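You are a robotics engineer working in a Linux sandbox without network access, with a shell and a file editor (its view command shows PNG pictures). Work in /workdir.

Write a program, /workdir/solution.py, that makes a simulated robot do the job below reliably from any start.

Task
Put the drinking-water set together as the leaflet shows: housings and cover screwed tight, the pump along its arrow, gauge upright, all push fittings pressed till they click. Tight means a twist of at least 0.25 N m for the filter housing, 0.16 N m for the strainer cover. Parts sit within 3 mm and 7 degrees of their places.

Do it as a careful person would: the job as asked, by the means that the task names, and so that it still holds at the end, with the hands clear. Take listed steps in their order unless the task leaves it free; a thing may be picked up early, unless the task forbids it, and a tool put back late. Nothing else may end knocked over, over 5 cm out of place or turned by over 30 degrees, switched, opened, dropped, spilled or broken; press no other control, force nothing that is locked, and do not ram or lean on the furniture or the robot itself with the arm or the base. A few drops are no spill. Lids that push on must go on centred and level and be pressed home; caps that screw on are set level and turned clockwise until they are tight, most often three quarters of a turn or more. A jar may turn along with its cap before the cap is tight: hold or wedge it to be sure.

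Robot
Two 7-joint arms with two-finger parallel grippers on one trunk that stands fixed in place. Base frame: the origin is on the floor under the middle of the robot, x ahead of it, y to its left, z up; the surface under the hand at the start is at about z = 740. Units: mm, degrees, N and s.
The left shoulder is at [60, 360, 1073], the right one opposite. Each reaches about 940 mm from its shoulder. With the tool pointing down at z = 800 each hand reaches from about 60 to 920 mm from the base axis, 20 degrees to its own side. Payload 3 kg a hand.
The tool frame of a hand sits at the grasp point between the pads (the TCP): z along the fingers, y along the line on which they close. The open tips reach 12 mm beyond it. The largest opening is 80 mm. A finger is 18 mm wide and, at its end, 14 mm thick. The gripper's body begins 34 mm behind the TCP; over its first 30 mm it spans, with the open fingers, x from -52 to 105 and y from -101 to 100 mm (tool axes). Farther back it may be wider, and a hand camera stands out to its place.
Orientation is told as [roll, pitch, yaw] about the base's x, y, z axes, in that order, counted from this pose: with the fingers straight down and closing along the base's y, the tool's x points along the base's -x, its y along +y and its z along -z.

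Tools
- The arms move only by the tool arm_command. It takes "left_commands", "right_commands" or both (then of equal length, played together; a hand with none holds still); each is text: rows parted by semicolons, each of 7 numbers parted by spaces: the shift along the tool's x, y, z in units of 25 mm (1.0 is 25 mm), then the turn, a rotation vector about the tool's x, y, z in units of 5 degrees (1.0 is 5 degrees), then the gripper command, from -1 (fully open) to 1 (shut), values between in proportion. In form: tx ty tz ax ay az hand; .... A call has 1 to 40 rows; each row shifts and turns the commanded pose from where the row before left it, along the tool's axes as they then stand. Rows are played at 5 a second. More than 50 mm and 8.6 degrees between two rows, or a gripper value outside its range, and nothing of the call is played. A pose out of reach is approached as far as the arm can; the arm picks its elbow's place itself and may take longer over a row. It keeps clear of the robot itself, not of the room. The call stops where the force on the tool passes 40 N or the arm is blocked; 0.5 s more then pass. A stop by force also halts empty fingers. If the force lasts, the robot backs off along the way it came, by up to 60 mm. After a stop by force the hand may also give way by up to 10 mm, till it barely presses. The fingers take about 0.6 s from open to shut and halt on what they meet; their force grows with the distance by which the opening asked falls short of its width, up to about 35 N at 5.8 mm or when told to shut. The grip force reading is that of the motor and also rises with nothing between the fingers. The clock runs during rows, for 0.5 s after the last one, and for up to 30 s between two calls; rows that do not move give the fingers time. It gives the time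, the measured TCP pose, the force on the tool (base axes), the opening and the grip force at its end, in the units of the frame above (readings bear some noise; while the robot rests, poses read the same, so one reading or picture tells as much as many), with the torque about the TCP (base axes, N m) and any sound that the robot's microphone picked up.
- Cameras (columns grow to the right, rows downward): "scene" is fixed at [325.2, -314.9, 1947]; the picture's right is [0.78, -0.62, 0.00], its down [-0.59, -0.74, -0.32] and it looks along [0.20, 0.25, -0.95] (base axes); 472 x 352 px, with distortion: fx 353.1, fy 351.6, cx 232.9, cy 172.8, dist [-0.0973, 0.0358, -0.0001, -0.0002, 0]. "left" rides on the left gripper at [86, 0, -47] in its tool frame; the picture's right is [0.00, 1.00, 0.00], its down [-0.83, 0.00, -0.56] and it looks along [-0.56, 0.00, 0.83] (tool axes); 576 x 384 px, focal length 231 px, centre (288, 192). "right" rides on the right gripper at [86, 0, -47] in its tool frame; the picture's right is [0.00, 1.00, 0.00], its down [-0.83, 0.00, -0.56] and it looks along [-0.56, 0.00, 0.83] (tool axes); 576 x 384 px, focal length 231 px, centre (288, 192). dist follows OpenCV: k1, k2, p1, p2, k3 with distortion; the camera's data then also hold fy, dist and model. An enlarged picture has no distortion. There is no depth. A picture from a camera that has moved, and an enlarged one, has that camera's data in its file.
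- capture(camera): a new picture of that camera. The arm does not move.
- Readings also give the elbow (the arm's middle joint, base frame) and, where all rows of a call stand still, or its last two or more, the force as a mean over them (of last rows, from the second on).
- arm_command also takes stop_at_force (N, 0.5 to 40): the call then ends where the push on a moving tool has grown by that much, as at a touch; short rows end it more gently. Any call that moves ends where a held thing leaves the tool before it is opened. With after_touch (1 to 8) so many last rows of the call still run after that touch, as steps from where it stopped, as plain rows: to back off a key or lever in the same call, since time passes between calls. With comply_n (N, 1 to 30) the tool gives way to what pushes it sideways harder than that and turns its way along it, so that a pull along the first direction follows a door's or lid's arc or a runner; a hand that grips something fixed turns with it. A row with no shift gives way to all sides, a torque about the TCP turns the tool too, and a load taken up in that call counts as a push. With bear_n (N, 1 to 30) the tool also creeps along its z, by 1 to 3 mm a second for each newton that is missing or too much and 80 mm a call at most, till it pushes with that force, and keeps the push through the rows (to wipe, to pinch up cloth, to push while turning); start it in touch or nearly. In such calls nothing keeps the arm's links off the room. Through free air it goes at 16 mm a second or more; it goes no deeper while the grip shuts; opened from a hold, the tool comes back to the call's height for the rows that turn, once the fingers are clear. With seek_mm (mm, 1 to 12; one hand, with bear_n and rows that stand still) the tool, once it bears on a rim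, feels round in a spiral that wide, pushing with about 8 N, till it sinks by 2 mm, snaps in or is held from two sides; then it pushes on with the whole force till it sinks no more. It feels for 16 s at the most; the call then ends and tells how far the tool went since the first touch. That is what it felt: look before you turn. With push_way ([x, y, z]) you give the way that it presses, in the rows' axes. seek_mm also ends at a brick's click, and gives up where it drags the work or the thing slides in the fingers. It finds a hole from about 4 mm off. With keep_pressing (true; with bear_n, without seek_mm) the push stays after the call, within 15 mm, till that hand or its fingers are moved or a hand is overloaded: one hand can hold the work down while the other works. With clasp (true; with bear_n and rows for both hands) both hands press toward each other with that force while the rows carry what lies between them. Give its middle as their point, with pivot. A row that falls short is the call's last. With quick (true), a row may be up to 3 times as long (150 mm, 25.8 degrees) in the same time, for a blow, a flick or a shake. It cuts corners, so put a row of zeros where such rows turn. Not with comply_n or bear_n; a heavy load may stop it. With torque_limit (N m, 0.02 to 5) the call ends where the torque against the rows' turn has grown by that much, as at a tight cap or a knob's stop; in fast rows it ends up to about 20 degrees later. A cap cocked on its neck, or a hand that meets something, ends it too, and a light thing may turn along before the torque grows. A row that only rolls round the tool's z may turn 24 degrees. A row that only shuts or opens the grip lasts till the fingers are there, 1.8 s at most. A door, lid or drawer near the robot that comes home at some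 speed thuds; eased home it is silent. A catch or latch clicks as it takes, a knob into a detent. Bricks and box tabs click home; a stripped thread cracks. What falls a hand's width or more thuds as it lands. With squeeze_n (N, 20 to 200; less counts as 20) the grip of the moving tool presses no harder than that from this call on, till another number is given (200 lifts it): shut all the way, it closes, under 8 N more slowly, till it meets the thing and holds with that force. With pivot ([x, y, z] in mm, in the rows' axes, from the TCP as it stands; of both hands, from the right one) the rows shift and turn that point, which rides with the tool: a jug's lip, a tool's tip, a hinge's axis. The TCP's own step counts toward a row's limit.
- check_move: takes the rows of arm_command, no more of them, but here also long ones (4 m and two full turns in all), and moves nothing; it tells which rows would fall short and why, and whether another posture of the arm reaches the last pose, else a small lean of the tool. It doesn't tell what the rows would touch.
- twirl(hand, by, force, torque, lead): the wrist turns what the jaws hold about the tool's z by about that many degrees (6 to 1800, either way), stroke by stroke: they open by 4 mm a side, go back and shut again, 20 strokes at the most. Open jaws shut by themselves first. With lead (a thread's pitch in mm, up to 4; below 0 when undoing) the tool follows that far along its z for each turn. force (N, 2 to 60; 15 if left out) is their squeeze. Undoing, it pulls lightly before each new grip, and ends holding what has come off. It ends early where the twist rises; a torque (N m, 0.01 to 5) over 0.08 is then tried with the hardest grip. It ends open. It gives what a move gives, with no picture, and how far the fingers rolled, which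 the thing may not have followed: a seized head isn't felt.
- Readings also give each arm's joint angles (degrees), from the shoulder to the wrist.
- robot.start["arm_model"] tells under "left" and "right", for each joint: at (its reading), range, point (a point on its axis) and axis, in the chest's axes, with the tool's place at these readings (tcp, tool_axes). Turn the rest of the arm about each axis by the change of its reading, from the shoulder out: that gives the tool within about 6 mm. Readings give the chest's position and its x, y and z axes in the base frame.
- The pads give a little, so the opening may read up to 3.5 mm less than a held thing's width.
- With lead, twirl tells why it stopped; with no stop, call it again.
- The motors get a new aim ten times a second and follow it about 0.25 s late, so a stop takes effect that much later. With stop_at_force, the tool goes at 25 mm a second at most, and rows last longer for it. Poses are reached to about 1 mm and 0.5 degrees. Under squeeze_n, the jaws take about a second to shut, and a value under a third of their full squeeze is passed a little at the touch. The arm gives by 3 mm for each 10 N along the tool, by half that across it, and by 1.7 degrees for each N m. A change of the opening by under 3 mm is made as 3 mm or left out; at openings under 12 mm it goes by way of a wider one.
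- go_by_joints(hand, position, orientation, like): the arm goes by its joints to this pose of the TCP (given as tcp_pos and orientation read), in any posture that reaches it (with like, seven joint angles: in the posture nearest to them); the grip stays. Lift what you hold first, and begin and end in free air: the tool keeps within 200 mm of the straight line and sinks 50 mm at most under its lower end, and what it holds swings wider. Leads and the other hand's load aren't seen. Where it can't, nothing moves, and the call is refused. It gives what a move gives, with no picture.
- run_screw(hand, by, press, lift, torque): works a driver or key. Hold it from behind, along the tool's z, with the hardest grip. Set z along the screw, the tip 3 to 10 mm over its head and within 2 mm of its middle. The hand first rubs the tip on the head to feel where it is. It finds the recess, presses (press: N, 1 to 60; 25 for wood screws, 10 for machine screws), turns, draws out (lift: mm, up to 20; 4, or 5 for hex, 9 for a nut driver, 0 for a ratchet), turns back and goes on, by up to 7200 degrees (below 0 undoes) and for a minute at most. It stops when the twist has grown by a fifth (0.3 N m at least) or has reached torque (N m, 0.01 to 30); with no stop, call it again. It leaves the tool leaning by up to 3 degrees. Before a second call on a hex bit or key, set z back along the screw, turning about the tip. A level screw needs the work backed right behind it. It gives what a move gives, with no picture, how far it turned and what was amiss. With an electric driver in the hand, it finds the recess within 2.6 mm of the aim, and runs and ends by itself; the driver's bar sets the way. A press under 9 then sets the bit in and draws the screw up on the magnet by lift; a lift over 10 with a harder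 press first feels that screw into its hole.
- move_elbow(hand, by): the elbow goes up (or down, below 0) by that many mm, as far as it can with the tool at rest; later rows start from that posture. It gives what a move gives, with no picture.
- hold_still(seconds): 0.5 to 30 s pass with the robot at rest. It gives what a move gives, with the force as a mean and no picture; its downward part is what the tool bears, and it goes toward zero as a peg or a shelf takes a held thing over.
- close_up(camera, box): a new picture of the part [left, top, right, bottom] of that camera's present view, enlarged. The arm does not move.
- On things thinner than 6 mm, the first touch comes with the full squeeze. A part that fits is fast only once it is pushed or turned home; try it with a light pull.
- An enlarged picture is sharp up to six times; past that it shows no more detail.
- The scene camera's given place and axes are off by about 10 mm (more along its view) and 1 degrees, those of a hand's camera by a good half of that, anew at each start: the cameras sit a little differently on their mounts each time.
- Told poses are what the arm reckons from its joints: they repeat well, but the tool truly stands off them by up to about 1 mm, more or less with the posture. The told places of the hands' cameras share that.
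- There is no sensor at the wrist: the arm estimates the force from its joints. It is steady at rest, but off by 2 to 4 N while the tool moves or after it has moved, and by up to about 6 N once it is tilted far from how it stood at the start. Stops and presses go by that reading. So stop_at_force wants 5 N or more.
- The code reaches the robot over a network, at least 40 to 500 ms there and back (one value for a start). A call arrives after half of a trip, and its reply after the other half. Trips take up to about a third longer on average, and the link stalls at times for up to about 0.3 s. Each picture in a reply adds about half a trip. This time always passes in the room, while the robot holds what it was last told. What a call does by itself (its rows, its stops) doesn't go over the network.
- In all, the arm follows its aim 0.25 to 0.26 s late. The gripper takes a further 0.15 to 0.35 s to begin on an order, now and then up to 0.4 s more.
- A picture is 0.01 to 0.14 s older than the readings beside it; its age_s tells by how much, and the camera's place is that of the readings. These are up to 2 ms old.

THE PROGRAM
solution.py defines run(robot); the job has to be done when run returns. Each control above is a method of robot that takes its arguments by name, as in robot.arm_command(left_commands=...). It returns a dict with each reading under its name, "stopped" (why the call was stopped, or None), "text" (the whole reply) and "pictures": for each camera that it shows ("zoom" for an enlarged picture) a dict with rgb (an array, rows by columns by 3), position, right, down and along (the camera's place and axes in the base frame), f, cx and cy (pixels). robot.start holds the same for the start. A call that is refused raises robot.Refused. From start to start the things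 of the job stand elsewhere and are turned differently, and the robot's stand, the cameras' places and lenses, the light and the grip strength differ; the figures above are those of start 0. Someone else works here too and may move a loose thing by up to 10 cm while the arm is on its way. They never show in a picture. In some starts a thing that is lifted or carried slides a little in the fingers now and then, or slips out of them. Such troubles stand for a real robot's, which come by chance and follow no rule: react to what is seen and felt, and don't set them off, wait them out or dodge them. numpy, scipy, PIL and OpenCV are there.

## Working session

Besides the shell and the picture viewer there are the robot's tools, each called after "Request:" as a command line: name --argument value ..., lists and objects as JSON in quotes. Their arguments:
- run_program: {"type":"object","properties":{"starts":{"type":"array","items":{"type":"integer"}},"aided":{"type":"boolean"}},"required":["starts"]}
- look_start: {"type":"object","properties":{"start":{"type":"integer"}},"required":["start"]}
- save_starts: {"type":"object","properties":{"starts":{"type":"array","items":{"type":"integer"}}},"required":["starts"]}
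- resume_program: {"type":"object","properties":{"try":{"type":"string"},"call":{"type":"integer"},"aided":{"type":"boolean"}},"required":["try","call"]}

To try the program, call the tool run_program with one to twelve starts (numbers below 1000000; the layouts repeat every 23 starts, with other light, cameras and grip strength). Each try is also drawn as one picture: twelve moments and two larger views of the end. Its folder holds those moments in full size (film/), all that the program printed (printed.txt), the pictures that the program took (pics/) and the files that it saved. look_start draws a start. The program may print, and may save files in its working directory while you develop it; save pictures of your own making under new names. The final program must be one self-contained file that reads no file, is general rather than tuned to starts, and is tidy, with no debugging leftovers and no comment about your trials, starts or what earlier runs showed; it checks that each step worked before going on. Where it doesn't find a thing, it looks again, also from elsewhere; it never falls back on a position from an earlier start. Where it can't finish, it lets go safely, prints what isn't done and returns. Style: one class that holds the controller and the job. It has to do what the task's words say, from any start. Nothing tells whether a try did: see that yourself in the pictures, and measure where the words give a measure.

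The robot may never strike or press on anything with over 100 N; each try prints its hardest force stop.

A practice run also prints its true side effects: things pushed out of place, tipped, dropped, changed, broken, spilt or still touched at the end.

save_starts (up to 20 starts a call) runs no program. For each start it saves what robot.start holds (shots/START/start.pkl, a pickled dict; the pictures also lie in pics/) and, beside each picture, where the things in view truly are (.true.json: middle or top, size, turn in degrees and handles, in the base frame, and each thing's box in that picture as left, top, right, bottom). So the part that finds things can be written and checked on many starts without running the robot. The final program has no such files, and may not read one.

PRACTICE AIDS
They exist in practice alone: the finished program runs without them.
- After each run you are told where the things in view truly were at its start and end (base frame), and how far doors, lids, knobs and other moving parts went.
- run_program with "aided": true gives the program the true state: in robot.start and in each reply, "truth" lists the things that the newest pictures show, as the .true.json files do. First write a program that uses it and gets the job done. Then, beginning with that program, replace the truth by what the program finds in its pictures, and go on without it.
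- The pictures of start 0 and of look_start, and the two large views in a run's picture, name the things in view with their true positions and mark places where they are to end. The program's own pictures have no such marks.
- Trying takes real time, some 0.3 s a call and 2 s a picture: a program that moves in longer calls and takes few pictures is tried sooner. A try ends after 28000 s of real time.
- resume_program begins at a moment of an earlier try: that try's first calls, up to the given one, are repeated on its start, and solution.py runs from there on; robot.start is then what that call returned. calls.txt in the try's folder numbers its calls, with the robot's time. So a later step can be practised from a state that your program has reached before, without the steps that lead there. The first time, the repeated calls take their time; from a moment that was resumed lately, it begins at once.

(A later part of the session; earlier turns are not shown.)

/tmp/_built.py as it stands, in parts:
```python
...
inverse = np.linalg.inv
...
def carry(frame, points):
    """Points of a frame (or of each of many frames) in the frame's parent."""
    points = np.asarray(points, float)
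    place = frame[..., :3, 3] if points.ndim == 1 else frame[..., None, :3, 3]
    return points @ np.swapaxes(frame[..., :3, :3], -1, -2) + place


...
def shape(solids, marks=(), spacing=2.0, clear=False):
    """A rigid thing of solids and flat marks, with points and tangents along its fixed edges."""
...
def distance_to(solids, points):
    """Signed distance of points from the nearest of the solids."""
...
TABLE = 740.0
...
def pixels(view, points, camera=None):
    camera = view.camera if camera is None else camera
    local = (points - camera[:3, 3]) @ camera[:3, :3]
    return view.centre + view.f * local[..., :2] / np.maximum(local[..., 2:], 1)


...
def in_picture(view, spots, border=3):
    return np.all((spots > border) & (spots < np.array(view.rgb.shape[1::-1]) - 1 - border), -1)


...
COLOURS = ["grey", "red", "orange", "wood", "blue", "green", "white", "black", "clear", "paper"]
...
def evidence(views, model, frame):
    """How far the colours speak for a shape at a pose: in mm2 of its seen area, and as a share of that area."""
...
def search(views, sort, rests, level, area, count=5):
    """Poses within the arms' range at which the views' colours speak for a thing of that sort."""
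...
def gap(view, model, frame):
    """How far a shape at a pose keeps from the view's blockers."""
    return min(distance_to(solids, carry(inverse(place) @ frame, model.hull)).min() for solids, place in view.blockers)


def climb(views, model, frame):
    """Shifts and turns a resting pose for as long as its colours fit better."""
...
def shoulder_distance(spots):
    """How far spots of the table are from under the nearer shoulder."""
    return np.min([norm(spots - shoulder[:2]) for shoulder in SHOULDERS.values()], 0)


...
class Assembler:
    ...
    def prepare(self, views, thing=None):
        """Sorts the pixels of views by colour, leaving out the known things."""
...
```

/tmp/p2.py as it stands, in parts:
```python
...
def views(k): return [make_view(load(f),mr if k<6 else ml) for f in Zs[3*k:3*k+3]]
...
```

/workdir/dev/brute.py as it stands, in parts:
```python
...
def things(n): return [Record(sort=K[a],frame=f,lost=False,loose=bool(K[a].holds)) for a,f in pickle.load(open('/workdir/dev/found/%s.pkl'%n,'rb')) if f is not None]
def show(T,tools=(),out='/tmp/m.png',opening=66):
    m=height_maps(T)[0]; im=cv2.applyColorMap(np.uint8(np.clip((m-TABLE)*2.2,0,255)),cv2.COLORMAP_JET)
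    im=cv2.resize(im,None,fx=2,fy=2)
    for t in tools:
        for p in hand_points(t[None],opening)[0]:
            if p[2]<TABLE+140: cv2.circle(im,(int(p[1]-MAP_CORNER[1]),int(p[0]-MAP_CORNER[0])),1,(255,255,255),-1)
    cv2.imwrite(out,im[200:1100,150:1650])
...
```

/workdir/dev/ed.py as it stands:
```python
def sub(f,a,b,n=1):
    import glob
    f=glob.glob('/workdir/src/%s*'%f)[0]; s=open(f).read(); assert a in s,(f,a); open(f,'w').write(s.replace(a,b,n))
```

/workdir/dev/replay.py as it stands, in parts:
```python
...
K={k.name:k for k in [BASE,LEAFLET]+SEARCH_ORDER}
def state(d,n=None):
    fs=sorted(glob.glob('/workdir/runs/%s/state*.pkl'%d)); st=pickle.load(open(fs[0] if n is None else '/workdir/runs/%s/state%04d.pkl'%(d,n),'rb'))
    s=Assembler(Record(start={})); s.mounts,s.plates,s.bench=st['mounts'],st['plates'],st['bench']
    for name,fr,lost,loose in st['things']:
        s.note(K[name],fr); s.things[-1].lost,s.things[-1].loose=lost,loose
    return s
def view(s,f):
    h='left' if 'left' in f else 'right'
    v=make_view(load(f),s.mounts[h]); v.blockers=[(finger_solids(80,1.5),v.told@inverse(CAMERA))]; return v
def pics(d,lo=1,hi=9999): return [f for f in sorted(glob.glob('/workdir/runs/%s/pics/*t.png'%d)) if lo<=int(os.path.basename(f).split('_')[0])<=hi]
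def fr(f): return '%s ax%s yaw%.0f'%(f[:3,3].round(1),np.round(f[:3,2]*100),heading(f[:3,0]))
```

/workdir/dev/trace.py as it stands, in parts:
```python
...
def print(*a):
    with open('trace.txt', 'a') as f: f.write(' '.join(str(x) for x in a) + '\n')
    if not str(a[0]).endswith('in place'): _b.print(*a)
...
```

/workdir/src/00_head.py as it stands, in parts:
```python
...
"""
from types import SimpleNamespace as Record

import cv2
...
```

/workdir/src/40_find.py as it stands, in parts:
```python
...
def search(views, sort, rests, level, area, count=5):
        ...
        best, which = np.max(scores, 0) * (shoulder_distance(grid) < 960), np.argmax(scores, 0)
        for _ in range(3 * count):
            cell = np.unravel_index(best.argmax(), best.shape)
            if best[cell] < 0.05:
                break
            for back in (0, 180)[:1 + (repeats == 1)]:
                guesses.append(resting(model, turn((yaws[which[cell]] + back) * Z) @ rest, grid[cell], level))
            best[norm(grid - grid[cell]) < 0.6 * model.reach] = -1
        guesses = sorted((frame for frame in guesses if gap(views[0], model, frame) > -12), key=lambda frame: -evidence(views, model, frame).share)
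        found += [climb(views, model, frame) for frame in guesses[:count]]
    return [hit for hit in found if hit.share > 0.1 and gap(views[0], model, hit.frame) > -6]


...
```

```bash
cd /workdir; cat dev/resurvey.py dev/replay.py dev/mk.py dev/trace.py dev/an.py; cat dev/sim.py
```

```text
"""replays the survey's searches on the pictures of earlier runs"""
import sys; sys.path.insert(0,'/workdir/dev')
from replay import *
for d in sys.argv[1:]:
    t0=time.time(); fs=pics(d,1,45); R=[f for f in fs if 'right' in f][:8]; L=[f for f in fs if 'left' in f][:7]
    s=Assembler(Record(start={})); old=glob.glob('/workdir/runs/%s/state*.pkl'%d); old=state(d) if old else None
    v=view(s,R[0]); found=fit_pose([v], PLATE, find_plate(v), (10, 10, 6, 0.7, 0.7, 1.2), spans=(20, 10, 5, 3), guesses=1500)
    plate=pose(np.append(found.frame[:2, 3], PLATE_TOP), turn(heading(found.frame[:3, 0]) * Z)); V=[]; out='%s plate %.2f'%(d,found.score)
    for h,F in (('right',R[1:]),('left',L)):
        g=calibrate([view(s,f) for f in F],plate); s.mounts[h],s.plates[h]=g.mount,g.plate; V+=[view(s,f) for f in F[:4]]
    s.bench = plate[:2, 3] + np.array([(-410, -675), (420, 675)]); s.note(BASE,s.plates['right']); s.note(LEAFLET,find_leaflet(s.prepare(V),plate).frame); s.prepare(V)
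    low=(9,)
    for sort in SEARCH_ORDER:
        h=match(V,sort,sort.rests[:1+sort.shape.clear],sort.level,s.bench)
        if h is None: out+=' | NONE '+sort.name; continue
        mid=carry(h.frame,sort.shape.middle); dist=0
        if old: dist=min([norm(carry(t.frame,sort.shape.middle)-mid) for t in old.things if t.sort is sort and t.frame is not None],default=99)
        if not h.sure or dist>3 or not old: out+=' | %s %s %.2f %.2f d%.0f %s'%(sort.name,h.sure,h.share,h.score,dist,mid.round())
        elif not sort.shape.clear: low=min(low,(round(h.share+h.score,2),round(h.score,2),sort.name))
        if h.sure: set_aside(V,sort.solids,h.frame)
        s.note(sort,h.frame if h.sure else None)
    print(out,'| low',low[::-1],'%.0fs'%(time.time()-t0),flush=True)
    if not old: pickle.dump([(t.sort.name,t.frame) for t in s.things],open('/workdir/dev/found/%s.pkl'%d.split('start')[1],'wb'))
"""helpers to replay searches on a run's pictures"""
import sys; sys.path.insert(0,'/workdir/dev')
from lib import *
K={k.name:k for k in [BASE,LEAFLET]+SEARCH_ORDER}
def state(d,n=None):
    fs=sorted(glob.glob('/workdir/runs/%s/state*.pkl'%d)); st=pickle.load(open(fs[0] if n is None else '/workdir/runs/%s/state%04d.pkl'%(d,n),'rb'))
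    s=Assembler(Record(start={})); s.mounts,s.plates,s.bench=st['mounts'],st['plates'],st['bench']
    for name,fr,lost,loose in st['things']:
        s.note(K[name],fr); s.things[-1].lost,s.things[-1].loose=lost,loose
    return s
def view(s,f):
    h='left' if 'left' in f else 'right'
    v=make_view(load(f),s.mounts[h]); v.blockers=[(finger_solids(80,1.5),v.told@inverse(CAMERA))]; return v
def pics(d,lo=1,hi=9999): return [f for f in sorted(glob.glob('/workdir/runs/%s/pics/*t.png'%d)) if lo<=int(os.path.basename(f).split('_')[0])<=hi]
def fr(f): return '%s ax%s yaw%.0f'%(f[:3,3].round(1),np.round(f[:3,2]*100),heading(f[:3,0]))
"""mk.py [rundir call] [--until N] : builds a traced solution.py (optionally resuming from a saved state)"""
import sys,glob,pickle,re,os,py_compile
a=sys.argv[1:]; until=99
if '--until' in a: i=a.index('--until'); until=int(a[i+1]); del a[i:i+2]
res=''; exp=''
if '--exp' in a: i=a.index('--exp'); exp=open(a[i+1]).read(); del a[i:i+2]
if a:
    d=glob.glob('/workdir/runs/%s*'%a[0])[0]; st=pickle.load(open(glob.glob(d+'/**/state%04d.pkl'%int(a[1]),recursive=True)[0],'rb')); st['calls']=int(a[1])
    st['first']=sum(1 for n,f,l,loose in st['things'] if not loose)-4
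    for h in ('mounts','plates'): st[h]={k:v.tolist() for k,v in st[h].items()}
    res=pickle.dumps(st,protocol=2) and None
    import numpy as np
    for h in ('mounts','plates'): st[h]={k:np.array(v) for k,v in st[h].items()}
    res=pickle.dumps(st).hex()
src=''.join(open(f).read() for f in sorted(glob.glob('/workdir/src/*.py')))
open('/workdir/solution.py','w').write(src+open('/workdir/dev/trace.py').read()+'RESUME=%r\nUNTIL=%d\n'%(res,until)+exp)
py_compile.compile('/workdir/solution.py',doraise=True)


# ---------------- dev tracing
import time as _time, pickle as _pickle, traceback as _tb
np.set_printoptions(precision=1, suppress=True, linewidth=220)
_D = [0]
_N = [0]
_PIC = [0]
def _f(fr):
    if fr is None: return 'None'
    return '%s ax%s yaw%.0f' % (fr[:3, 3], np.round(fr[:3, 2] * 100), heading(fr[:3, 0]))
def _desc(t): return '%d%s%s' % (round(angle_between(t[:3, 2], -Z)), '' if abs(t[2, 0]) < .05 else 'h' if t[2, 0] > 0 else 'l', 'r' if abs(t[2, 1]) > .1 else '')
import builtins as _b
_LOG = []
def _p(*a):
    with open('trace.txt', 'a') as f: f.write('  ' * _D[0] + ' '.join(str(x) for x in a) + '\n')
def print(*a):
    with open('trace.txt', 'a') as f: f.write(' '.join(str(x) for x in a) + '\n')
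    if not str(a[0]).endswith('in place'): _b.print(*a)
def _wrap(name, before=None, after=None):
    old = getattr(Assembler, name)
    def new(s, *a, **k):
        if before: _p('>', name, 't=%.0f c=%d' % (s.now['time'], _N[0]), before(s, *a, **k))
        _D[0] += 1
        try: r = old(s, *a, **k)
        finally: _D[0] -= 1
        if after: _p('<', name, after(s, r, *a, **k))
        return r
    setattr(Assembler, name, new)
_oldcall = Assembler.call
def _call(s, control, **k):
    _N[0] += 1
    try: r = _oldcall(s, control, **k)
    except s.robot.Refused as e:
        _p('REFUSED', control, e); raise
    o = {a: b for a, b in k.items() if not a.endswith('commands') and a not in ('position', 'orientation', 'like', 'hand')}
    if r or s.now.get('heard') or control == 'twirl' or 'bear_n' in o or 'squeeze_n' in o:
        _p('.', control, o, 'c=%d t=%.1f' % (_N[0], s.now['time']), 'tcp', s.read('tcp_pos'), 'F', s.read('force'), 'w', s.read('grip_width'), 'heard', s.now.get('heard'), 'rolled', s.now.get('fingers rolled'), 'STOP', r and r.split(': ')[-1][:48])
    return r
Assembler.call = _call
_oldview = Assembler.view_of
def _view(s, p):
    _N[0] += 1; _PIC[0] += 1
    return _oldview(s, p)
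Assembler.view_of = _view
_LOUD = [0]
_oldfit = fit_pose
_FITS = []
def fit_pose(views, model, frame, spread, **k):
    r = _oldfit(views, model, frame, spread, **k)
    if _LOUD[0]:
        _p('fit pic%d' % _PIC[0], 'plate' if model is PLATE else '', 'score %.2f n%d' % (r.score, r.count), r.values)
        v = views[0]
        im = np.clip(v.rgb[:, :, ::-1], 0, 255).astype('u1').copy()
        for q in seen_edges(v, model, r.frame).spots: cv2.circle(im, tuple((q * 8).round().astype(int).tolist()), 5, (0, 255, 255), -1, cv2.LINE_AA, 3)
        _FITS.append(1); cv2.imwrite('f%03d_%d.jpg' % (_PIC[0], len(_FITS)), im, [1, 80])
    return r
def _loud(name):
    old = getattr(Assembler, name)
    def new(s, *a, **k):
        _LOUD[0] += 1
        try: return old(s, *a, **k)
        finally: _LOUD[0] -= 1
    setattr(Assembler, name, new)
for _n in ('measure', 'sight_seat', 'check_hold', 'tuck'): _loud(_n)
def _state(s):
    return dict(mounts=s.mounts, plates=s.plates, bench=s.bench, hand=s.hand, openings=s.openings, things=[(t.sort.name, t.frame, t.lost, t.loose) for t in s.things])
def _save(s, *a, **k):
    _pickle.dump(_state(s), open('state%04d.pkl' % _N[0], 'wb')); return ''
_wrap('survey', lambda s: '', lambda s, r: _save(s) + str({h: (s.mounts[h][:3, 3], turn_of(s.mounts[h][:3, :3]), _f(s.plates[h])) for h in SIDES}) + ''.join('\n    %s %s' % (t.sort.name, _f(t.frame)) for t in s.things))
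_wrap('mount', lambda s, st: _save(s) + '%d %s' % (st.number, st.sort.name), lambda s, r, st: r)
_wrap('bring', lambda s, l: '%s %s %s>%s mode %d cost %.1f last %s from %s to %s' % (l.thing.sort.name, l.hand, _desc(l.tool), _desc(l.target @ l.hold.frame), l.mode, l.cost, l.last, _f(l.thing.frame), _f(l.target)), lambda s, r, l: r)
_wrap('shove', lambda s, p: '%s %s %s open %d by %s' % (p.thing.sort.name, p.hand, _desc(p.tool), p.opening, (p.target - p.thing.frame)[:3, 3]), lambda s, r, p: _f(p.thing.frame))
_wrap('take', None, lambda s, r, l: '%s %s w %s' % (r, _f(l.thing.frame), s.read('grip_width')))
_wrap('seek', lambda s, t: t.sort.name, lambda s, r, t: '%s %s' % (t.lost, _f(t.frame)))
_wrap('lower', None, lambda s, r, tool, *a: '%s off %s F %s' % (r, (s.tool() - tool)[:3, 3], s.read('force')))
_wrap('tuck', lambda s, *a: '', lambda s, r, *a: r)
_wrap('fasten', None, lambda s, r, t, st: '%s %s' % (r, carry(inverse(s.goal_of(st, st.seat, s.plates[s.hand])), t.frame[:3, 3])))
_wrap('replan_held', lambda s, l, lay: 'grip off %s %s' % ((s.held.grip - l.hold.frame)[:3, 3], turn_of(l.hold.frame[:3, :3].T @ s.held.grip[:3, :3])), lambda s, r, l, lay: l.last)
_wrap('screw', lambda s, *a: '', lambda s, r, *a: r)
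_wrap('press', lambda s, *a: '', lambda s, r, *a: r)
_wrap('set_down', lambda s: '')
_wrap('look_round', lambda s, p, *a: p)
_oldmatch = match
def match(views, sort, *a):
    h = _oldmatch(views, sort, *a)
    _p('match', sort.name, h and '%.2f %.2f %s %s' % (h.share, h.score, h.sure, _f(h.frame)))
    return h
_oldcal = calibrate
def calibrate(v, p):
    r = _oldcal(v, p); _p('calibrate', len(v), r and (r.score, r.values, np.sqrt(np.diag(r.doubt)))); return r
_KINDS = {k.name: k for k in [BASE, LEAFLET] + SEARCH_ORDER}
def run(robot):
    s = Assembler(robot)
    try:
        if RESUME:
            st = _pickle.loads(bytes.fromhex(RESUME))
            def survey():
                s.mounts, s.plates, s.bench, s.hand, s.openings, s.floor = st['mounts'], st['plates'], st['bench'], st['hand'], st['openings'], TABLE
                for name, fr, lost, loose in st['things']:
                    s.note(_KINDS[name], fr); s.things[-1].lost, s.things[-1].loose = lost, loose
            s.survey = survey
            _N[0] = st['calls']
            if st['first']: s.clear_the_back = lambda: None
        else: st = dict(first=0)
        old = s.mount
        s.mount = lambda step: old(step) if st['first'] <= step.number < UNTIL else step.number == UNTIL and _save(s) or True
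        if 'experiment' in globals(): s.survey(); experiment(s)
        else: s.run()
    except Exception:
        print(_tb.format_exc())
    print('cpu %.0f calls %d' % (_time.process_time(), _N[0]))
"""an.py RUN [start..]: anomalies in the traces"""
import sys,glob,re
for d in sorted(glob.glob('/workdir/runs/%s_start*'%sys.argv[1])):
    if len(sys.argv)>2 and d.split('start')[-1] not in sys.argv[2:]: continue
    print('=====',d); L=open(d+'/trace.txt').read().split('\n'); step=''
    for i,l in enumerate(L):
        s=l.strip(); show=False
        if s.startswith('> mount'): step=' '.join(s.split()[4:6])
        if 'STOP' in s and not re.search('STOP (None|the force on the tool changed|the twist at the wrist rose)',s): show=True; s=re.sub(r' heard None| rolled None','',s)
        if re.match(r'(< (take|lower|fasten|mount|screw|press|tuck) (False|None)|> (seek|shove|replan|look_round|set_down)|< seek|REFUSED|Trace|  File|\w*Error)',s): show=True
        if s and not re.match(r'[<>.]|fit |match |calib|.*: in place',s) and not l.startswith('    '): show=True
        if 'heard' in s and not re.search('heard (None|snap )',s): show=True
        if show: print('%4d [%s] %s'%(i+1,step,s[:190]))
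import sys; sys.path.insert(0,'/workdir/dev')
from lib import *
K={k.name:k for k in [BASE,LEAFLET]+SEARCH_ORDER}
def desc(t): return '%d%s%s'%(round(angle_between(t[:3,2],-Z)),'' if abs(t[2,0])<.05 else 'h' if t[2,0]>0 else 'l','r' if abs(t[2,1])>.1 else '')
def nm(s): return s.name[:2]+s.name.split()[-1][:2]
class S(Assembler):
    out=''
    def bring(s,l):
        sk=angle_between((l.tool@inverse(l.hold.frame))[:3,2],l.thing.frame[:3,2]); s.out+=' skew%.0f'%sk if sk>2 else ''; s.hand=l.hand; l.thing.frame=l.target
        if l.cost>4.5 or not l.last: s.out+=' %s:%s%s>%s(%.0f)%s'%(nm(l.thing.sort),l.hand[0].upper(),desc(l.tool),desc(l.target@l.hold.frame),l.cost,'.'*int(l.last))
        return l.last
    def shove(s,p):
        s.out+=' PUSH %s %s%s o%d %s(%.0f)'%(nm(p.thing.sort),p.hand[0].upper(),desc(p.tool),p.opening,(p.target-p.thing.frame)[:2,3].round(),p.cost); p.thing.frame=p.target
    def fasten(s,*a): return True
for n in sys.argv[1:]:
    t0=time.time(); s=S(Record(start={})); F=pickle.load(open('/workdir/dev/found/%s.pkl'%n,'rb'))
    for name,f in F: s.note(K[name],f)
    s.plates={h:dict(F)['base plate'] for h in SIDES}; s.floor=TABLE; s.clear_the_back(); s.out+=' ||'
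    for st in STEPS:
        try: s.mount(st)
        except RuntimeError:
            th=[x for x in s.things if x.sort is st.sort and x.loose][0]; s.out+=' FAIL %s%s'%(nm(th.sort),th.frame[:2,3].round()); th.loose=False; th.frame=s.goal_of(st,st.seat)
    print(n,'%.0fs'%(time.time()-t0),s.out,flush=True)
```

```bash
cd /workdir; cat > dev/dbg4.py <<'E'
import sys; sys.path.insert(0,'/workdir/dev')
from replay import *
d=sys.argv[1]; name=sys.argv[2]; P=np.array([float(x) for x in sys.argv[3:5]]+[TABLE+9])
fs=pics(d,1,45); R=[f for f in fs if 'right' in f][:8]; L=[f for f in fs if 'left' in f][:7]
s=state(d); allt=s.things; sort=K[name]
idx=[i for i,t in enumerate(allt) if t.sort is sort][0]; s.things=allt[:idx]
print([ (t.sort.name,fr(t.frame)) for t in allt if t.sort is sort and t.frame is not None])
V=[view(s,f) for f in R[1:5]+L[:4]]; s.prepare(V)
tiles=[]
for v in V:
    c=pixels(v,P)
    if not in_picture(v,c): continue
    x,y=c.astype(int); w=lambda a: cv2.resize(np.pad(a,[(30,30),(30,30)]+[(0,0)]*(a.ndim-2))[y:y+60,x:x+60],(240,240),interpolation=cv2.INTER_NEAREST)
    col=np.dstack([v.colours[COLOURS.index('white')],v.colours[COLOURS.index(name.split()[0])],np.float32(v.free)*2-1])*127+128
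    tiles.append(np.vstack([w(v.rgb),w(col)]))
cv2.imwrite('/tmp/m.png',np.hstack(tiles)[:,:,::-1])
for h in search(V,sort,sort.rests,sort.level,s.bench): print(round(h.share,2),fr(h.frame))
E
python3 dev/dbg4.py 039_start4 "blue hose tail" 787 -542
```

```text
[('blue hose tail', '[ 786.1 -518.7  749.1] ax[ 10. -99.  -0.] yaw96')][ WARN:0@0.954] global loadsave.cpp:1063 imwrite_ Unsupported depth image for selected encoder is fallbacked to CV_8U.
```

View /tmp/m.png

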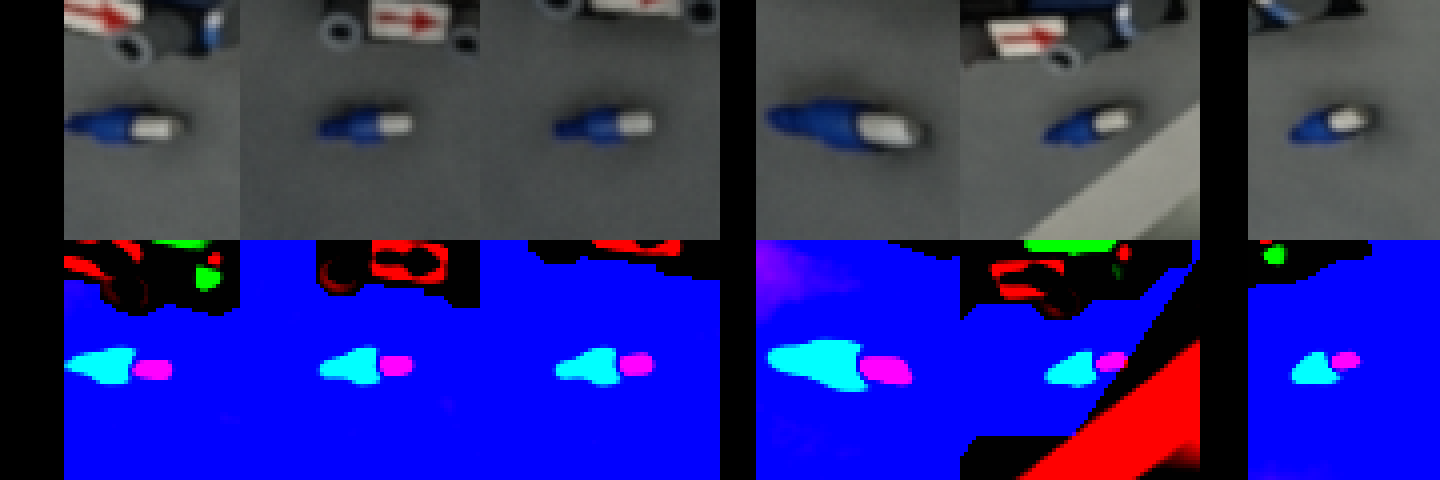

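```bash
cd /workdir; cat >> dev/dbg4.py <<'E'
f=allt[idx].frame
if f is not None:
    print('ev',evidence(V,sort.shape,f),[round(evidence([v],sort.shape,f).share,2) for v in V],gap(V[0],sort.shape,f),shoulder_distance(f[:2,3]))
    h=climb(V,sort.shape,f); print(h.share,fr(h.frame))
    print([round(float(distance_to(so, carry(inverse(pl) @ f, sort.shape.hull)).min())) for so,pl in V[0].blockers])
E
python3 dev/dbg4.py 039_start4 "blue hose tail" 787 -542 2>&1 | tail -4
```

```text
[('blue hose tail', '[ 786.1 -518.7  749.1] ax[ 10. -99.  -0.] yaw96')]
ev namespace(gain=np.float64(489.04705441878826), share=np.float64(0.2845631119896927)) [np.float64(0.17), np.float64(0.35), np.float64(0.33), np.float64(0.36), np.float64(0.11), np.float64(0.0), np.float64(0.0), np.float64(0.02)] 153.727642245952 743.2077589818715
0.2845631119896927 [ 786.1 -518.7  749.1] ax[ 10. -99.  -0.] yaw96
[551, 291, 289, 154]
```

```bash
cd /workdir; cat >> dev/dbg4.py <<'E'
import lib
G=search.__globals__; oldc=G['climb']; olde=G['evidence']
def c(v,m,f):
    h=oldc(v,m,f); print('climb',fr(f),round(olde(v,m,f).share,2),'->',round(h.share,2),fr(h.frame)); return h
G['climb']=c
search(V,sort,sort.rests[:1],sort.level,s.bench)
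E
python3 dev/dbg4.py 039_start4 "blue hose tail" 787 -542 2>&1 | tail -6
```

```text
[551, 291, 289, 154]
climb [ 662.8 -245.3  749. ] ax[  0. 100.   0.] yaw90 0.6 -> 0.54 [ 662.8 -247.3  749. ] ax[  0. 100.   0.] yaw90
climb [662.8 146.7 749. ] ax[  -0. -100.    0.] yaw-90 0.56 -> 0.5 [662.8 148.7 749. ] ax[  -0. -100.    0.] yaw-90
climb [ 671.7 -244.5  749. ] ax[26. 97.  0.] yaw75 0.24 -> 0.48 [ 661.7 -247.5  749. ] ax[26. 97.  0.] yaw75
climb [677.8 143.7 749. ] ax[  -0. -100.    0.] yaw-90 0.13 -> 0.23 [674.7 150.5 749. ] ax[ 13. -99.   0.] yaw-82
climb [ 664.4 -241.4  749. ] ax[-71.  71.   0.] yaw135 0.13 -> 0.45 [ 665.8 -246.9  749. ] ax[-34.  94.   0.] yaw110
```

```bash
cd /workdir; cat dev/ed.py; python3 - <<'E'
import sys; sys.path.insert(0,'dev')
from ed import *
sub('00','from types import SimpleNamespace as Record\n','from itertools import islice\nfrom types import SimpleNamespace as Record\n')
sub('40','''        guesses = sorted((frame for frame in guesses if gap(views[0], model, frame) > -12), key=lambda frame: -evidence(views, model, frame).share)
        found += [climb(views, model, frame) for frame in guesses[:count]]
    return [hit for hit in found if hit.share > 0.1 and gap(views[0], model, hit.frame) > -6]''','''        guesses = sorted((frame for frame in guesses if gap(views[0], model, frame) > -9), key=lambda frame: -evidence(views, model, frame).share)
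        hits = (climb(views, model, frame) for frame in guesses)
        found += islice((hit for hit in hits if gap(views[0], model, hit.frame) > -6), count)
    return [hit for hit in found if hit.share > 0.1]''')
E
python3 dev/dbg4.py 039_start4 "blue hose tail" 787 -542 2>&1 | tail -12; (python3 dev/resurvey.py 039_start4 040_start19 039_start8 035_start7 > /tmp/a.txt &  python3 dev/resurvey.py 040_start14 035_start12 039_start9 039_start6 > /tmp/b.txt; wait); cat /tmp/a.txt /tmp/b.txt
```

```text
def sub(f,a,b,n=1):
    import glob
    f=glob.glob('/workdir/src/%s*'%f)[0]; s=open(f).read(); assert a in s,(f,a); open(f,'w').write(s.replace(a,b,n))
[('blue hose tail', '[ 786.1 -518.7  749.1] ax[ 10. -99.  -0.] yaw96')]
0.28 [ 785.7 -519.5  749. ] ax[ 13. -99.   0.] yaw-82
0.22 [ 911.4 -771.6  749. ] ax[74. 67.  0.] yaw42
0.26 [ 901.7 -758.9  749. ] ax[94. 34.  0.] yaw20
ev namespace(gain=np.float64(489.04705441878826), share=np.float64(0.2845631119896927)) [np.float64(0.17), np.float64(0.35), np.float64(0.33), np.float64(0.36), np.float64(0.11), np.float64(0.0), np.float64(0.0), np.float64(0.02)] 153.727642245952 743.2077589818715
0.2845631119896927 [ 786.1 -518.7  749.1] ax[ 10. -99.  -0.] yaw96
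[551, 291, 289, 154]
climb [ 785.8 -516.3  749. ] ax[  -0. -100.    0.] yaw-90 0.11 -> 0.28 [ 785.7 -519.5  749. ] ax[ 13. -99.   0.] yaw-82
climb [ 944.9 -763.5  749. ] ax[-26.  97.   0.] yaw105 -0.31 -> 0.22 [ 911.4 -771.6  749. ] ax[74. 67.  0.] yaw42
climb [ 776.7 -577.5  749. ] ax[26. 97.  0.] yaw75 -0.35 -> -0.22 [ 786.8 -583.3  749. ] ax[  4. 100.   0.] yaw88
climb [ 785.8 -563.3  749. ] ax[  0. 100.   0.] yaw90 -0.38 -> -0.16 [ 795.9 -580.8  749. ] ax[-22.  98.   0.] yaw103
climb [ 903.4 -749.6  749. ] ax[87. 50.  0.] yaw30 -0.39 -> 0.26 [ 901.7 -758.9  749. ] ax[94. 34.  0.] yaw20
039_start4 plate 0.50 | green hose tail True 0.63 0.35 d99 [ 574. -182.  748.] | low ('gauge', np.float64(0.46), np.float64(0.72)) 28s
040_start19 plate 0.61 | board True 0.88 0.85 d0 [ 581. -588.  749.] | seal ring True 0.72 0.76 d0 [575. 188. 750.] | seal ring True 0.75 0.72 d0 [665. 182. 750.] | seal ring True 0.70 0.64 d0 [755. 177. 750.] | rack True 0.28 0.65 d0 [663. 183. 744.] | pump True 0.54 0.58 d0 [ 694. -552.  765.] | black cartridge True 0.73 0.84 d0 [479. 207. 775.] | orange cartridge True 0.42 0.82 d0 [ 480. -149.  775.] | link pipe True 0.37 0.51 d0 [ 471. -371.  748.] | link pipe True 0.36 0.51 d0 [ 443. -586.  748.] | blue hose tail True 0.38 0.35 d0 [ 652. -446.  747.] | green hose tail False 0.16 0.48 d0 [ 808. -373.  748.] | gauge True 0.39 0.59 d0 [ 834. -596.  761.] | white cartridge True 0.41 0.71 d0 [ 777. -179.  775.] | strainer mesh True 0.79 0.65 d0 [734.  77. 757.] | filter housing True 0.88 0.41 d0 [434. -31. 767.] | filter housing True 0.86 0.41 d0 [ 739. -671.  768.] | filter housing True 0.84 0.39 d0 [ 783. -432.  768.] | strainer cover True 0.90 0.39 d0 [709.  12. 760.] | low (9,) 23s
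039_start8 plate 0.51 | pump True 0.46 0.54 d99 [ 437. -285.  764.] | low ('gauge', np.float64(0.5), np.float64(0.88)) 27s
035_start7 plate 0.55 | low ('gauge', np.float64(0.53), np.float64(0.98)) 27s
040_start14 plate 0.59 | rack True 0.18 0.60 d99 [594. 345. 744.] | filter housing True 0.80 0.31 d5 [851. 424. 767.] | low ('green hose tail', np.float64(0.36), np.float64(0.83)) 31s
035_start12 plate 0.58 | rack True 0.29 0.56 d15 [740. 396. 743.] | low ('gauge', np.float64(0.45), np.float64(0.85)) 30s
039_start9 plate 0.51 | low ('gauge', np.float64(0.48), np.float64(0.87)) 28s
039_start6 plate 0.59 | low ('gauge', np.float64(0.56), np.float64(0.91)) 32s
```

```bash
cd /workdir; python3 dev/mk.py
```

```text
(no output)
```

Request:
run_program --starts '[4,6,3,10]'

```text
start 4: the program ran to its end; ended at 1460 s after 693 calls; force stops 0; side effects: none; picture: runs/041_start4/film.png
truly, at the start (base frame, mm): seal ring middle [617.0, 395.0, 750.0], turned -86.0 degrees; white cartridge middle [504.0, 344.0, 775.0], turned 174.0 degrees; seal ring middle [707.0, 401.0, 750.0], turned -86.0 degrees; black cartridge middle [481.0, -42.0, 775.0], turned 144.0 degrees; seal ring middle [797.0, 407.0, 750.0], turned -86.0 degrees; orange cartridge middle [774.0, 115.0, 775.0], turned 67.0 degrees; strainer mesh middle [687.0, 284.0, 757.0], turned -107.0 degrees; filter housing middle [875.0, -382.0, 768.0], turned -104.0 degrees; filter housing middle [762.0, -288.0, 768.0], turned 3.0 degrees; filter housing middle [866.0, 267.0, 768.0], turned 36.0 degrees; strainer cover middle [541.0, 0.0, 760.0], turned 89.0 degrees; water pump middle [710.0, -511.0, 765.0], turned 84.0 degrees; link pipe middle [446.0, -287.0, 748.0], turned 172.0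 degrees; blue hose tail middle [787.0, -542.0, 749.0], turned 7.0 degrees; link pipe middle [689.0, -380.0, 748.0], turned 124.0 degrees; green hose tail middle [573.0, -182.0, 749.0], turned 164.0 degrees
truly, at the end (base frame, mm): seal ring middle [712.0, -51.0, 766.0], turned -166.0 degrees; white cartridge middle [712.0, 39.0, 819.0], turned 59.0 degrees; seal ring middle [711.0, 38.0, 766.0], turned -174.0 degrees; black cartridge middle [713.0, -50.0, 819.0], turned 15.0 degrees; seal ring middle [712.0, -138.0, 766.0], turned -115.0 degrees; orange cartridge middle [712.0, -137.0, 819.0], turned 36.0 degrees; strainer mesh middle [625.0, 87.0, 795.0], turned -131.0 degrees; filter housing middle [712.0, -138.0, 821.0], turned -67.0 degrees; filter housing middle [712.0, -50.0, 821.0], turned -62.0 degrees; filter housing middle [712.0, 38.0, 821.0], turned 72.0 degrees; strainer cover middle [625.0, 87.0, 792.0], turned 136.0 degrees; water pump middle [625.0, -50.0, 789.0], turned -90.0 degrees; link pipe middle [625.0, 5.0, 820.0], turned 90.0 degrees; blue hose tail middle [712.0, 102.0, 794.0], turned -15.0 degrees; link pipe middle [625.0, -106.0, 820.0], turned 90.0 degrees; green hose tail middle [573.0, -182.0, 749.0], turned 164.0 degrees
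stopped: the green hose tail can't be brought to its place
not done: green hose tail, gauge
cpu 179 calls 693

start 6: the program ran to its end; ended at 1447 s after 787 calls; force stops 0; side effects: none; picture: runs/041_start6/film.png
truly, at the start (base frame, mm): seal ring middle [586.0, 433.0, 750.0], turned -105.0 degrees; white cartridge middle [947.0, 375.0, 775.0], turned -104.0 degrees; seal ring middle [673.0, 409.0, 750.0], turned -105.0 degrees; black cartridge middle [550.0, 22.0, 775.0], turned -155.0 degrees; seal ring middle [760.0, 386.0, 750.0], turned -105.0 degrees; orange cartridge middle [606.0, 311.0, 775.0], turned 165.0 degrees; strainer mesh middle [758.0, 237.0, 757.0], turned 131.0 degrees; filter housing middle [875.0, 75.0, 768.0], turned -86.0 degrees; filter housing middle [804.0, -265.0, 768.0], turned 75.0 degrees; filter housing middle [835.0, 302.0, 768.0], turned 5.0 degrees; strainer cover middle [425.0, 178.0, 760.0], turned -83.0 degrees; water pump middle [456.0, -301.0, 765.0], turned 152.0 degrees; link pipe middle [496.0, -388.0, 748.0], turned -7.0 degrees; blue hose tail middle [724.0, -392.0, 749.0], turned -69.0 degrees; link pipe middle [470.0, -127.0, 748.0], turned 168.0 degrees; green hose tail middle [508.0, -52.0, 749.0], turned -29.0 degrees
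truly, at the end (base frame, mm): seal ring middle [763.0, -88.0, 766.0], turned -81.0 degrees; white cartridge middle [762.0, 88.0, 819.0], turned -64.0 degrees; seal ring middle [762.0, 87.0, 766.0], turned -169.0 degrees; black cartridge middle [763.0, 0.0, 819.0], turned 92.0 degrees; seal ring middle [762.0, -1.0, 766.0], turned 111.0 degrees; orange cartridge middle [762.0, -89.0, 819.0], turned 34.0 degrees; strainer mesh middle [675.0, 137.0, 795.0], turned 131.0 degrees; filter housing middle [762.0, -88.0, 821.0], turned -150.0 degrees; filter housing middle [762.0, 88.0, 821.0], turned -120.0 degrees; filter housing middle [762.0, 0.0, 821.0], turned -138.0 degrees; strainer cover middle [675.0, 137.0, 792.0], turned 93.0 degrees; water pump middle [675.0, 0.0, 789.0], turned -90.0 degrees; link pipe middle [675.0, 55.0, 820.0], turned 90.0 degrees; blue hose tail middle [762.0, 152.0, 794.0], turned 0.0 degrees; link pipe middle [675.0, -56.0, 820.0], turned 90.0 degrees; green hose tail middle [762.0, -152.0, 794.0], turned -178.0 degrees
the set is together
cpu 72 calls 787

start 3: the program ran to its end; ended at 199 s after 116 calls; force stops 0; side effects: none; picture: runs/041_start3/film.png
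truly, at the start (base frame, mm): seal ring middle [504.0, 277.0, 750.0], turned -94.0 degrees; white cartridge middle [783.0, 74.0, 775.0], turned 47.0 degrees; seal ring middle [593.0, 270.0, 750.0], turned -94.0 degrees; black cartridge middle [885.0, 61.0, 775.0], turned -104.0 degrees; seal ring middle [683.0, 264.0, 750.0], turned -94.0 degrees; orange cartridge middle [588.0, 370.0, 775.0], turned -143.0 degrees; strainer mesh middle [832.0, -19.0, 757.0], turned -96.0 degrees; filter housing middle [727.0, -426.0, 768.0], turned -162.0 degrees; filter housing middle [931.0, -503.0, 768.0], turned -98.0 degrees; filter housing middle [526.0, 164.0, 768.0], turned -157.0 degrees; strainer cover middle [504.0, 24.0, 760.0], turned -138.0 degrees; water pump middle [442.0, -488.0, 765.0], turned 123.0 degrees; link pipe middle [472.0, -266.0, 748.0], turned -47.0 degrees; blue hose tail middle [802.0, -218.0, 749.0], turned 119.0 degrees; link pipe middle [806.0, -310.0, 748.0], turned 92.0 degrees; green hose tail middle [376.0, -380.0, 749.0], turned 124.0 degrees
truly, at the end (base frame, mm): seal ring middle [712.0, -150.0, 766.0], turned 174.0 degrees; white cartridge middle [783.0, 74.0, 775.0], turned 47.0 degrees; seal ring middle [590.0, 88.0, 742.0], turned -122.0 degrees; black cartridge middle [885.0, 61.0, 775.0], turned -104.0 degrees; seal ring middle [712.0, -63.0, 766.0], turned 116.0 degrees; orange cartridge middle [588.0, 370.0, 775.0], turned -143.0 degrees; strainer mesh middle [832.0, -19.0, 757.0], turned -96.0 degrees; filter housing middle [727.0, -426.0, 768.0], turned -162.0 degrees; filter housing middle [931.0, -503.0, 768.0], turned -98.0 degrees; filter housing middle [528.0, 159.0, 767.0], turned -67.0 degrees; strainer cover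 middle [504.0, 24.0, 760.0], turned -138.0 degrees; water pump middle [442.0, -488.0, 765.0], turned 123.0 degrees; link pipe middle [472.0, -266.0, 748.0], turned -47.0 degrees; blue hose tail middle [802.0, -218.0, 749.0], turned 119.0 degrees; link pipe middle [806.0, -310.0, 748.0], turned 92.0 degrees; green hose tail middle [376.0, -380.0, 749.0], turned 124.0 degrees
stopped: the seal ring can't be brought to its place
not done: seal ring, white cartridge, black cartridge, orange cartridge, filter housing, filter housing, filter housing, strainer mesh, strainer cover, pump, link pipe, link pipe, blue hose tail, green hose tail, gauge
cpu 47 calls 116

start 10: the program ran to its end; ended at 1822 s after 975 calls; force stops 0; side effects: none; picture: runs/041_start10/film.png
truly, at the start (base frame, mm): seal ring middle [573.0, 207.0, 750.0], turned -107.0 degrees; white cartridge middle [482.0, -79.0, 775.0], turned -10.0 degrees; seal ring middle [659.0, 180.0, 750.0], turned -107.0 degrees; black cartridge middle [556.0, -43.0, 775.0], turned -139.0 degrees; seal ring middle [745.0, 154.0, 750.0], turned -107.0 degrees; orange cartridge middle [647.0, 89.0, 775.0], turned -115.0 degrees; strainer mesh middle [913.0, 142.0, 757.0], turned 141.0 degrees; filter housing middle [819.0, -389.0, 768.0], turned -138.0 degrees; filter housing middle [724.0, -609.0, 768.0], turned 143.0 degrees; filter housing middle [518.0, 351.0, 768.0], turned -117.0 degrees; strainer cover middle [833.0, 224.0, 760.0], turned 101.0 degrees; water pump middle [939.0, -471.0, 765.0], turned -169.0 degrees; link pipe middle [687.0, -383.0, 748.0], turned -12.0 degrees; blue hose tail middle [547.0, -158.0, 749.0], turned 171.0 degrees; link pipe middle [434.0,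 -523.0, 748.0], turned 143.0 degrees; green hose tail middle [401.0, -193.0, 749.0], turned -27.0 degrees
truly, at the end (base frame, mm): seal ring middle [713.0, -62.0, 766.0], turned 105.0 degrees; white cartridge middle [712.0, -62.0, 819.0], turned -30.0 degrees; seal ring middle [712.0, -238.0, 766.0], turned 42.0 degrees; black cartridge middle [712.0, -149.0, 819.0], turned 169.0 degrees; seal ring middle [712.0, -150.0, 766.0], turned -131.0 degrees; orange cartridge middle [712.0, -238.0, 819.0], turned -154.0 degrees; strainer mesh middle [625.0, -14.0, 795.0], turned 95.0 degrees; filter housing middle [712.0, -238.0, 821.0], turned 156.0 degrees; filter housing middle [712.0, -150.0, 821.0], turned 40.0 degrees; filter housing middle [712.0, -62.0, 821.0], turned 87.0 degrees; strainer cover middle [625.0, -13.0, 792.0], turned 85.0 degrees; water pump middle [625.0, -150.0, 789.0], turned -90.0 degrees; link pipe middle [625.0, -206.0, 820.0], turned 90.0 degrees; blue hose tail middle [712.0, 2.0, 794.0], turned 146.0 degrees; link pipe middle [625.0, -95.0, 820.0], turned 90.0 degrees; green hose tail middle [712.0, -302.0, 794.0], turned -170.0 degrees
looking for the filter housing
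looking for the filter housing
looking for the filter housing
looking for the blue hose tail
the set is together
cpu 113 calls 975
```

```bash
cd /workdir; python3 dev/an.py 041
```

```text
===== /workdir/runs/041_start10
 164 [7 filter] < take False [ 766.3 -390.2  768.9] ax[100.   3.  -0.] yaw-177 w 78.5
 169 [7 filter] < take False [ 681.3 -576.6  769. ] ax[ 79. -61.  -0.] yaw143 w 65.5
 184 [7 filter] > seek t=522 c=281 filter housing
 185 [7 filter] looking for the filter housing
 186 [7 filter] > look_round t=522 c=281 [ 460.  -132.5  740. ]
 188 [7 filter] > look_round t=530 c=287 [464.1 235.  767.6]
 190 [7 filter] . go_by_joints {} c=292 t=546.0 tcp [ 515.2 -167.3 1057.6] F [-1.   1.1 -0.4] w 78.5 heard thud rolled None STOP None
 193 [7 filter] < seek True [ 460.  -132.5  767.5] ax[  0. 100.   0.] yaw90
 194 [7 filter] < take False [ 460.  -132.5  767.5] ax[  0. 100.   0.] yaw90 w 79.8
 209 [7 filter] > seek t=642 c=350 filter housing
 210 [7 filter] looking for the filter housing
 211 [7 filter] > look_round t=642 c=350 [ 460.  -132.5  740. ]
 213 [7 filter] > look_round t=651 c=356 [ 660.  -259.2  845. ]
 215 [7 filter] . go_by_joints {} c=363 t=670.1 tcp [ 529.2 -529.9 1086.1] F [-1.4  0.  -0.9] w 78.5 heard thud rolled None STOP None
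 217 [7 filter] > look_round t=685 c=374 [366.1 129.6 767.7]
 219 [7 filter] < seek False [368.5 144.2 768.5] ax[ 99. -17.   0.] yaw-11
 220 [7 filter] < take False [368.5 144.2 768.5] ax[ 99. -17.   0.] yaw-11 w 78.5
 246 [8 filter] > seek t=844 c=440 filter housing
 247 [8 filter] looking for the filter housing
 248 [8 filter] > look_round t=844 c=440 [ 460.  -132.5  740. ]
 250 [8 filter] > look_round t=851 c=445 [ 426.7 -346.6  768.2]
 252 [8 filter] < seek False [ 426.3 -344.5  767.9] ax[97. 24.  0.] yaw13
 345 [11 pump] > replan_held t=1387 c=696 grip off [-1.2 -1.1 -1.4] [ 3.8  6.2 -3.7]
 426 [14 blue] > seek t=1628 c=850 blue hose tail
 427 [14 blue] looking for the blue hose tail
 428 [14 blue] > look_round t=1628 c=850 [ 543.6 -181.3  740. ]
 430 [14 blue] > look_round t=1637 c=856 [343.8  39.7 748.8]
 432 [14 blue] < seek False [344.   39.3 749.2] ax[ 85. -53.   0.] yaw-34
 433 [14 blue] < take False [344.   39.3 749.2] ax[ 85. -53.   0.] yaw-34 w 80.0
 496 [16 gauge] the set is together
 497 [16 gauge] cpu 113 calls 975
===== /workdir/runs/041_start3
  89 [2 seal] < take False [589.5  87.7 739.2] ax[ -0.   0. 100.] yaw135 w 69.5
  91 [2 seal] stopped: the seal ring can't be brought to its place
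  92 [2 seal] not done: seal ring, white cartridge, black cartridge, orange cartridge, filter housing, filter housing, filter housing, strainer mesh, strainer cover, pump, link pipe, link pipe, blue hose 
  93 [2 seal] cpu 47 calls 116
===== /workdir/runs/041_start4
 163 [7 filter] < take False [ 820.6 -284.2  766.1] ax[-100.   -7.   -1.] yaw4 w 80.0
 168 [7 filter] < take False [ 713.8 -289.7  765.4] ax[100.   6.   1.] yaw4 w 80.0
 173 [7 filter] < take False [ 820.9 -284.3  765.6] ax[-100.   -7.   -1.] yaw4 w 80.0
 178 [7 filter] < take False [ 714.  -289.7  765.3] ax[100.   6.   1.] yaw2 w 80.0
 183 [7 filter] < take False [ 820.4 -284.   765.5] ax[-100.   -8.   -1.] yaw3 w 80.0
 188 [7 filter] < take False [ 713.8 -289.9  765.3] ax[100.   6.   1.] yaw2 w 80.0
 193 [7 filter] < take False [ 815.  -284.1  767.3] ax[-100.   -7.   -0.] yaw3 w 80.0
 384 [15 green] stopped: the green hose tail can't be brought to its place
 385 [15 green] not done: green hose tail, gauge
 386 [15 green] cpu 179 calls 693
===== /workdir/runs/041_start6
  82 [2 seal] REFUSED go_by_joints it found no way there; nothing moved
 236 [10 strainer] REFUSED go_by_joints it found no way there; nothing moved
 379 [16 gauge] < take False [ 937.4 -319.4  740.1] ax[  0.  -0. 100.] yaw-89 w 58.3
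 386 [16 gauge] REFUSED go_by_joints it found no way there; nothing moved
 403 [16 gauge] the set is together
 404 [16 gauge] cpu 72 calls 787
```

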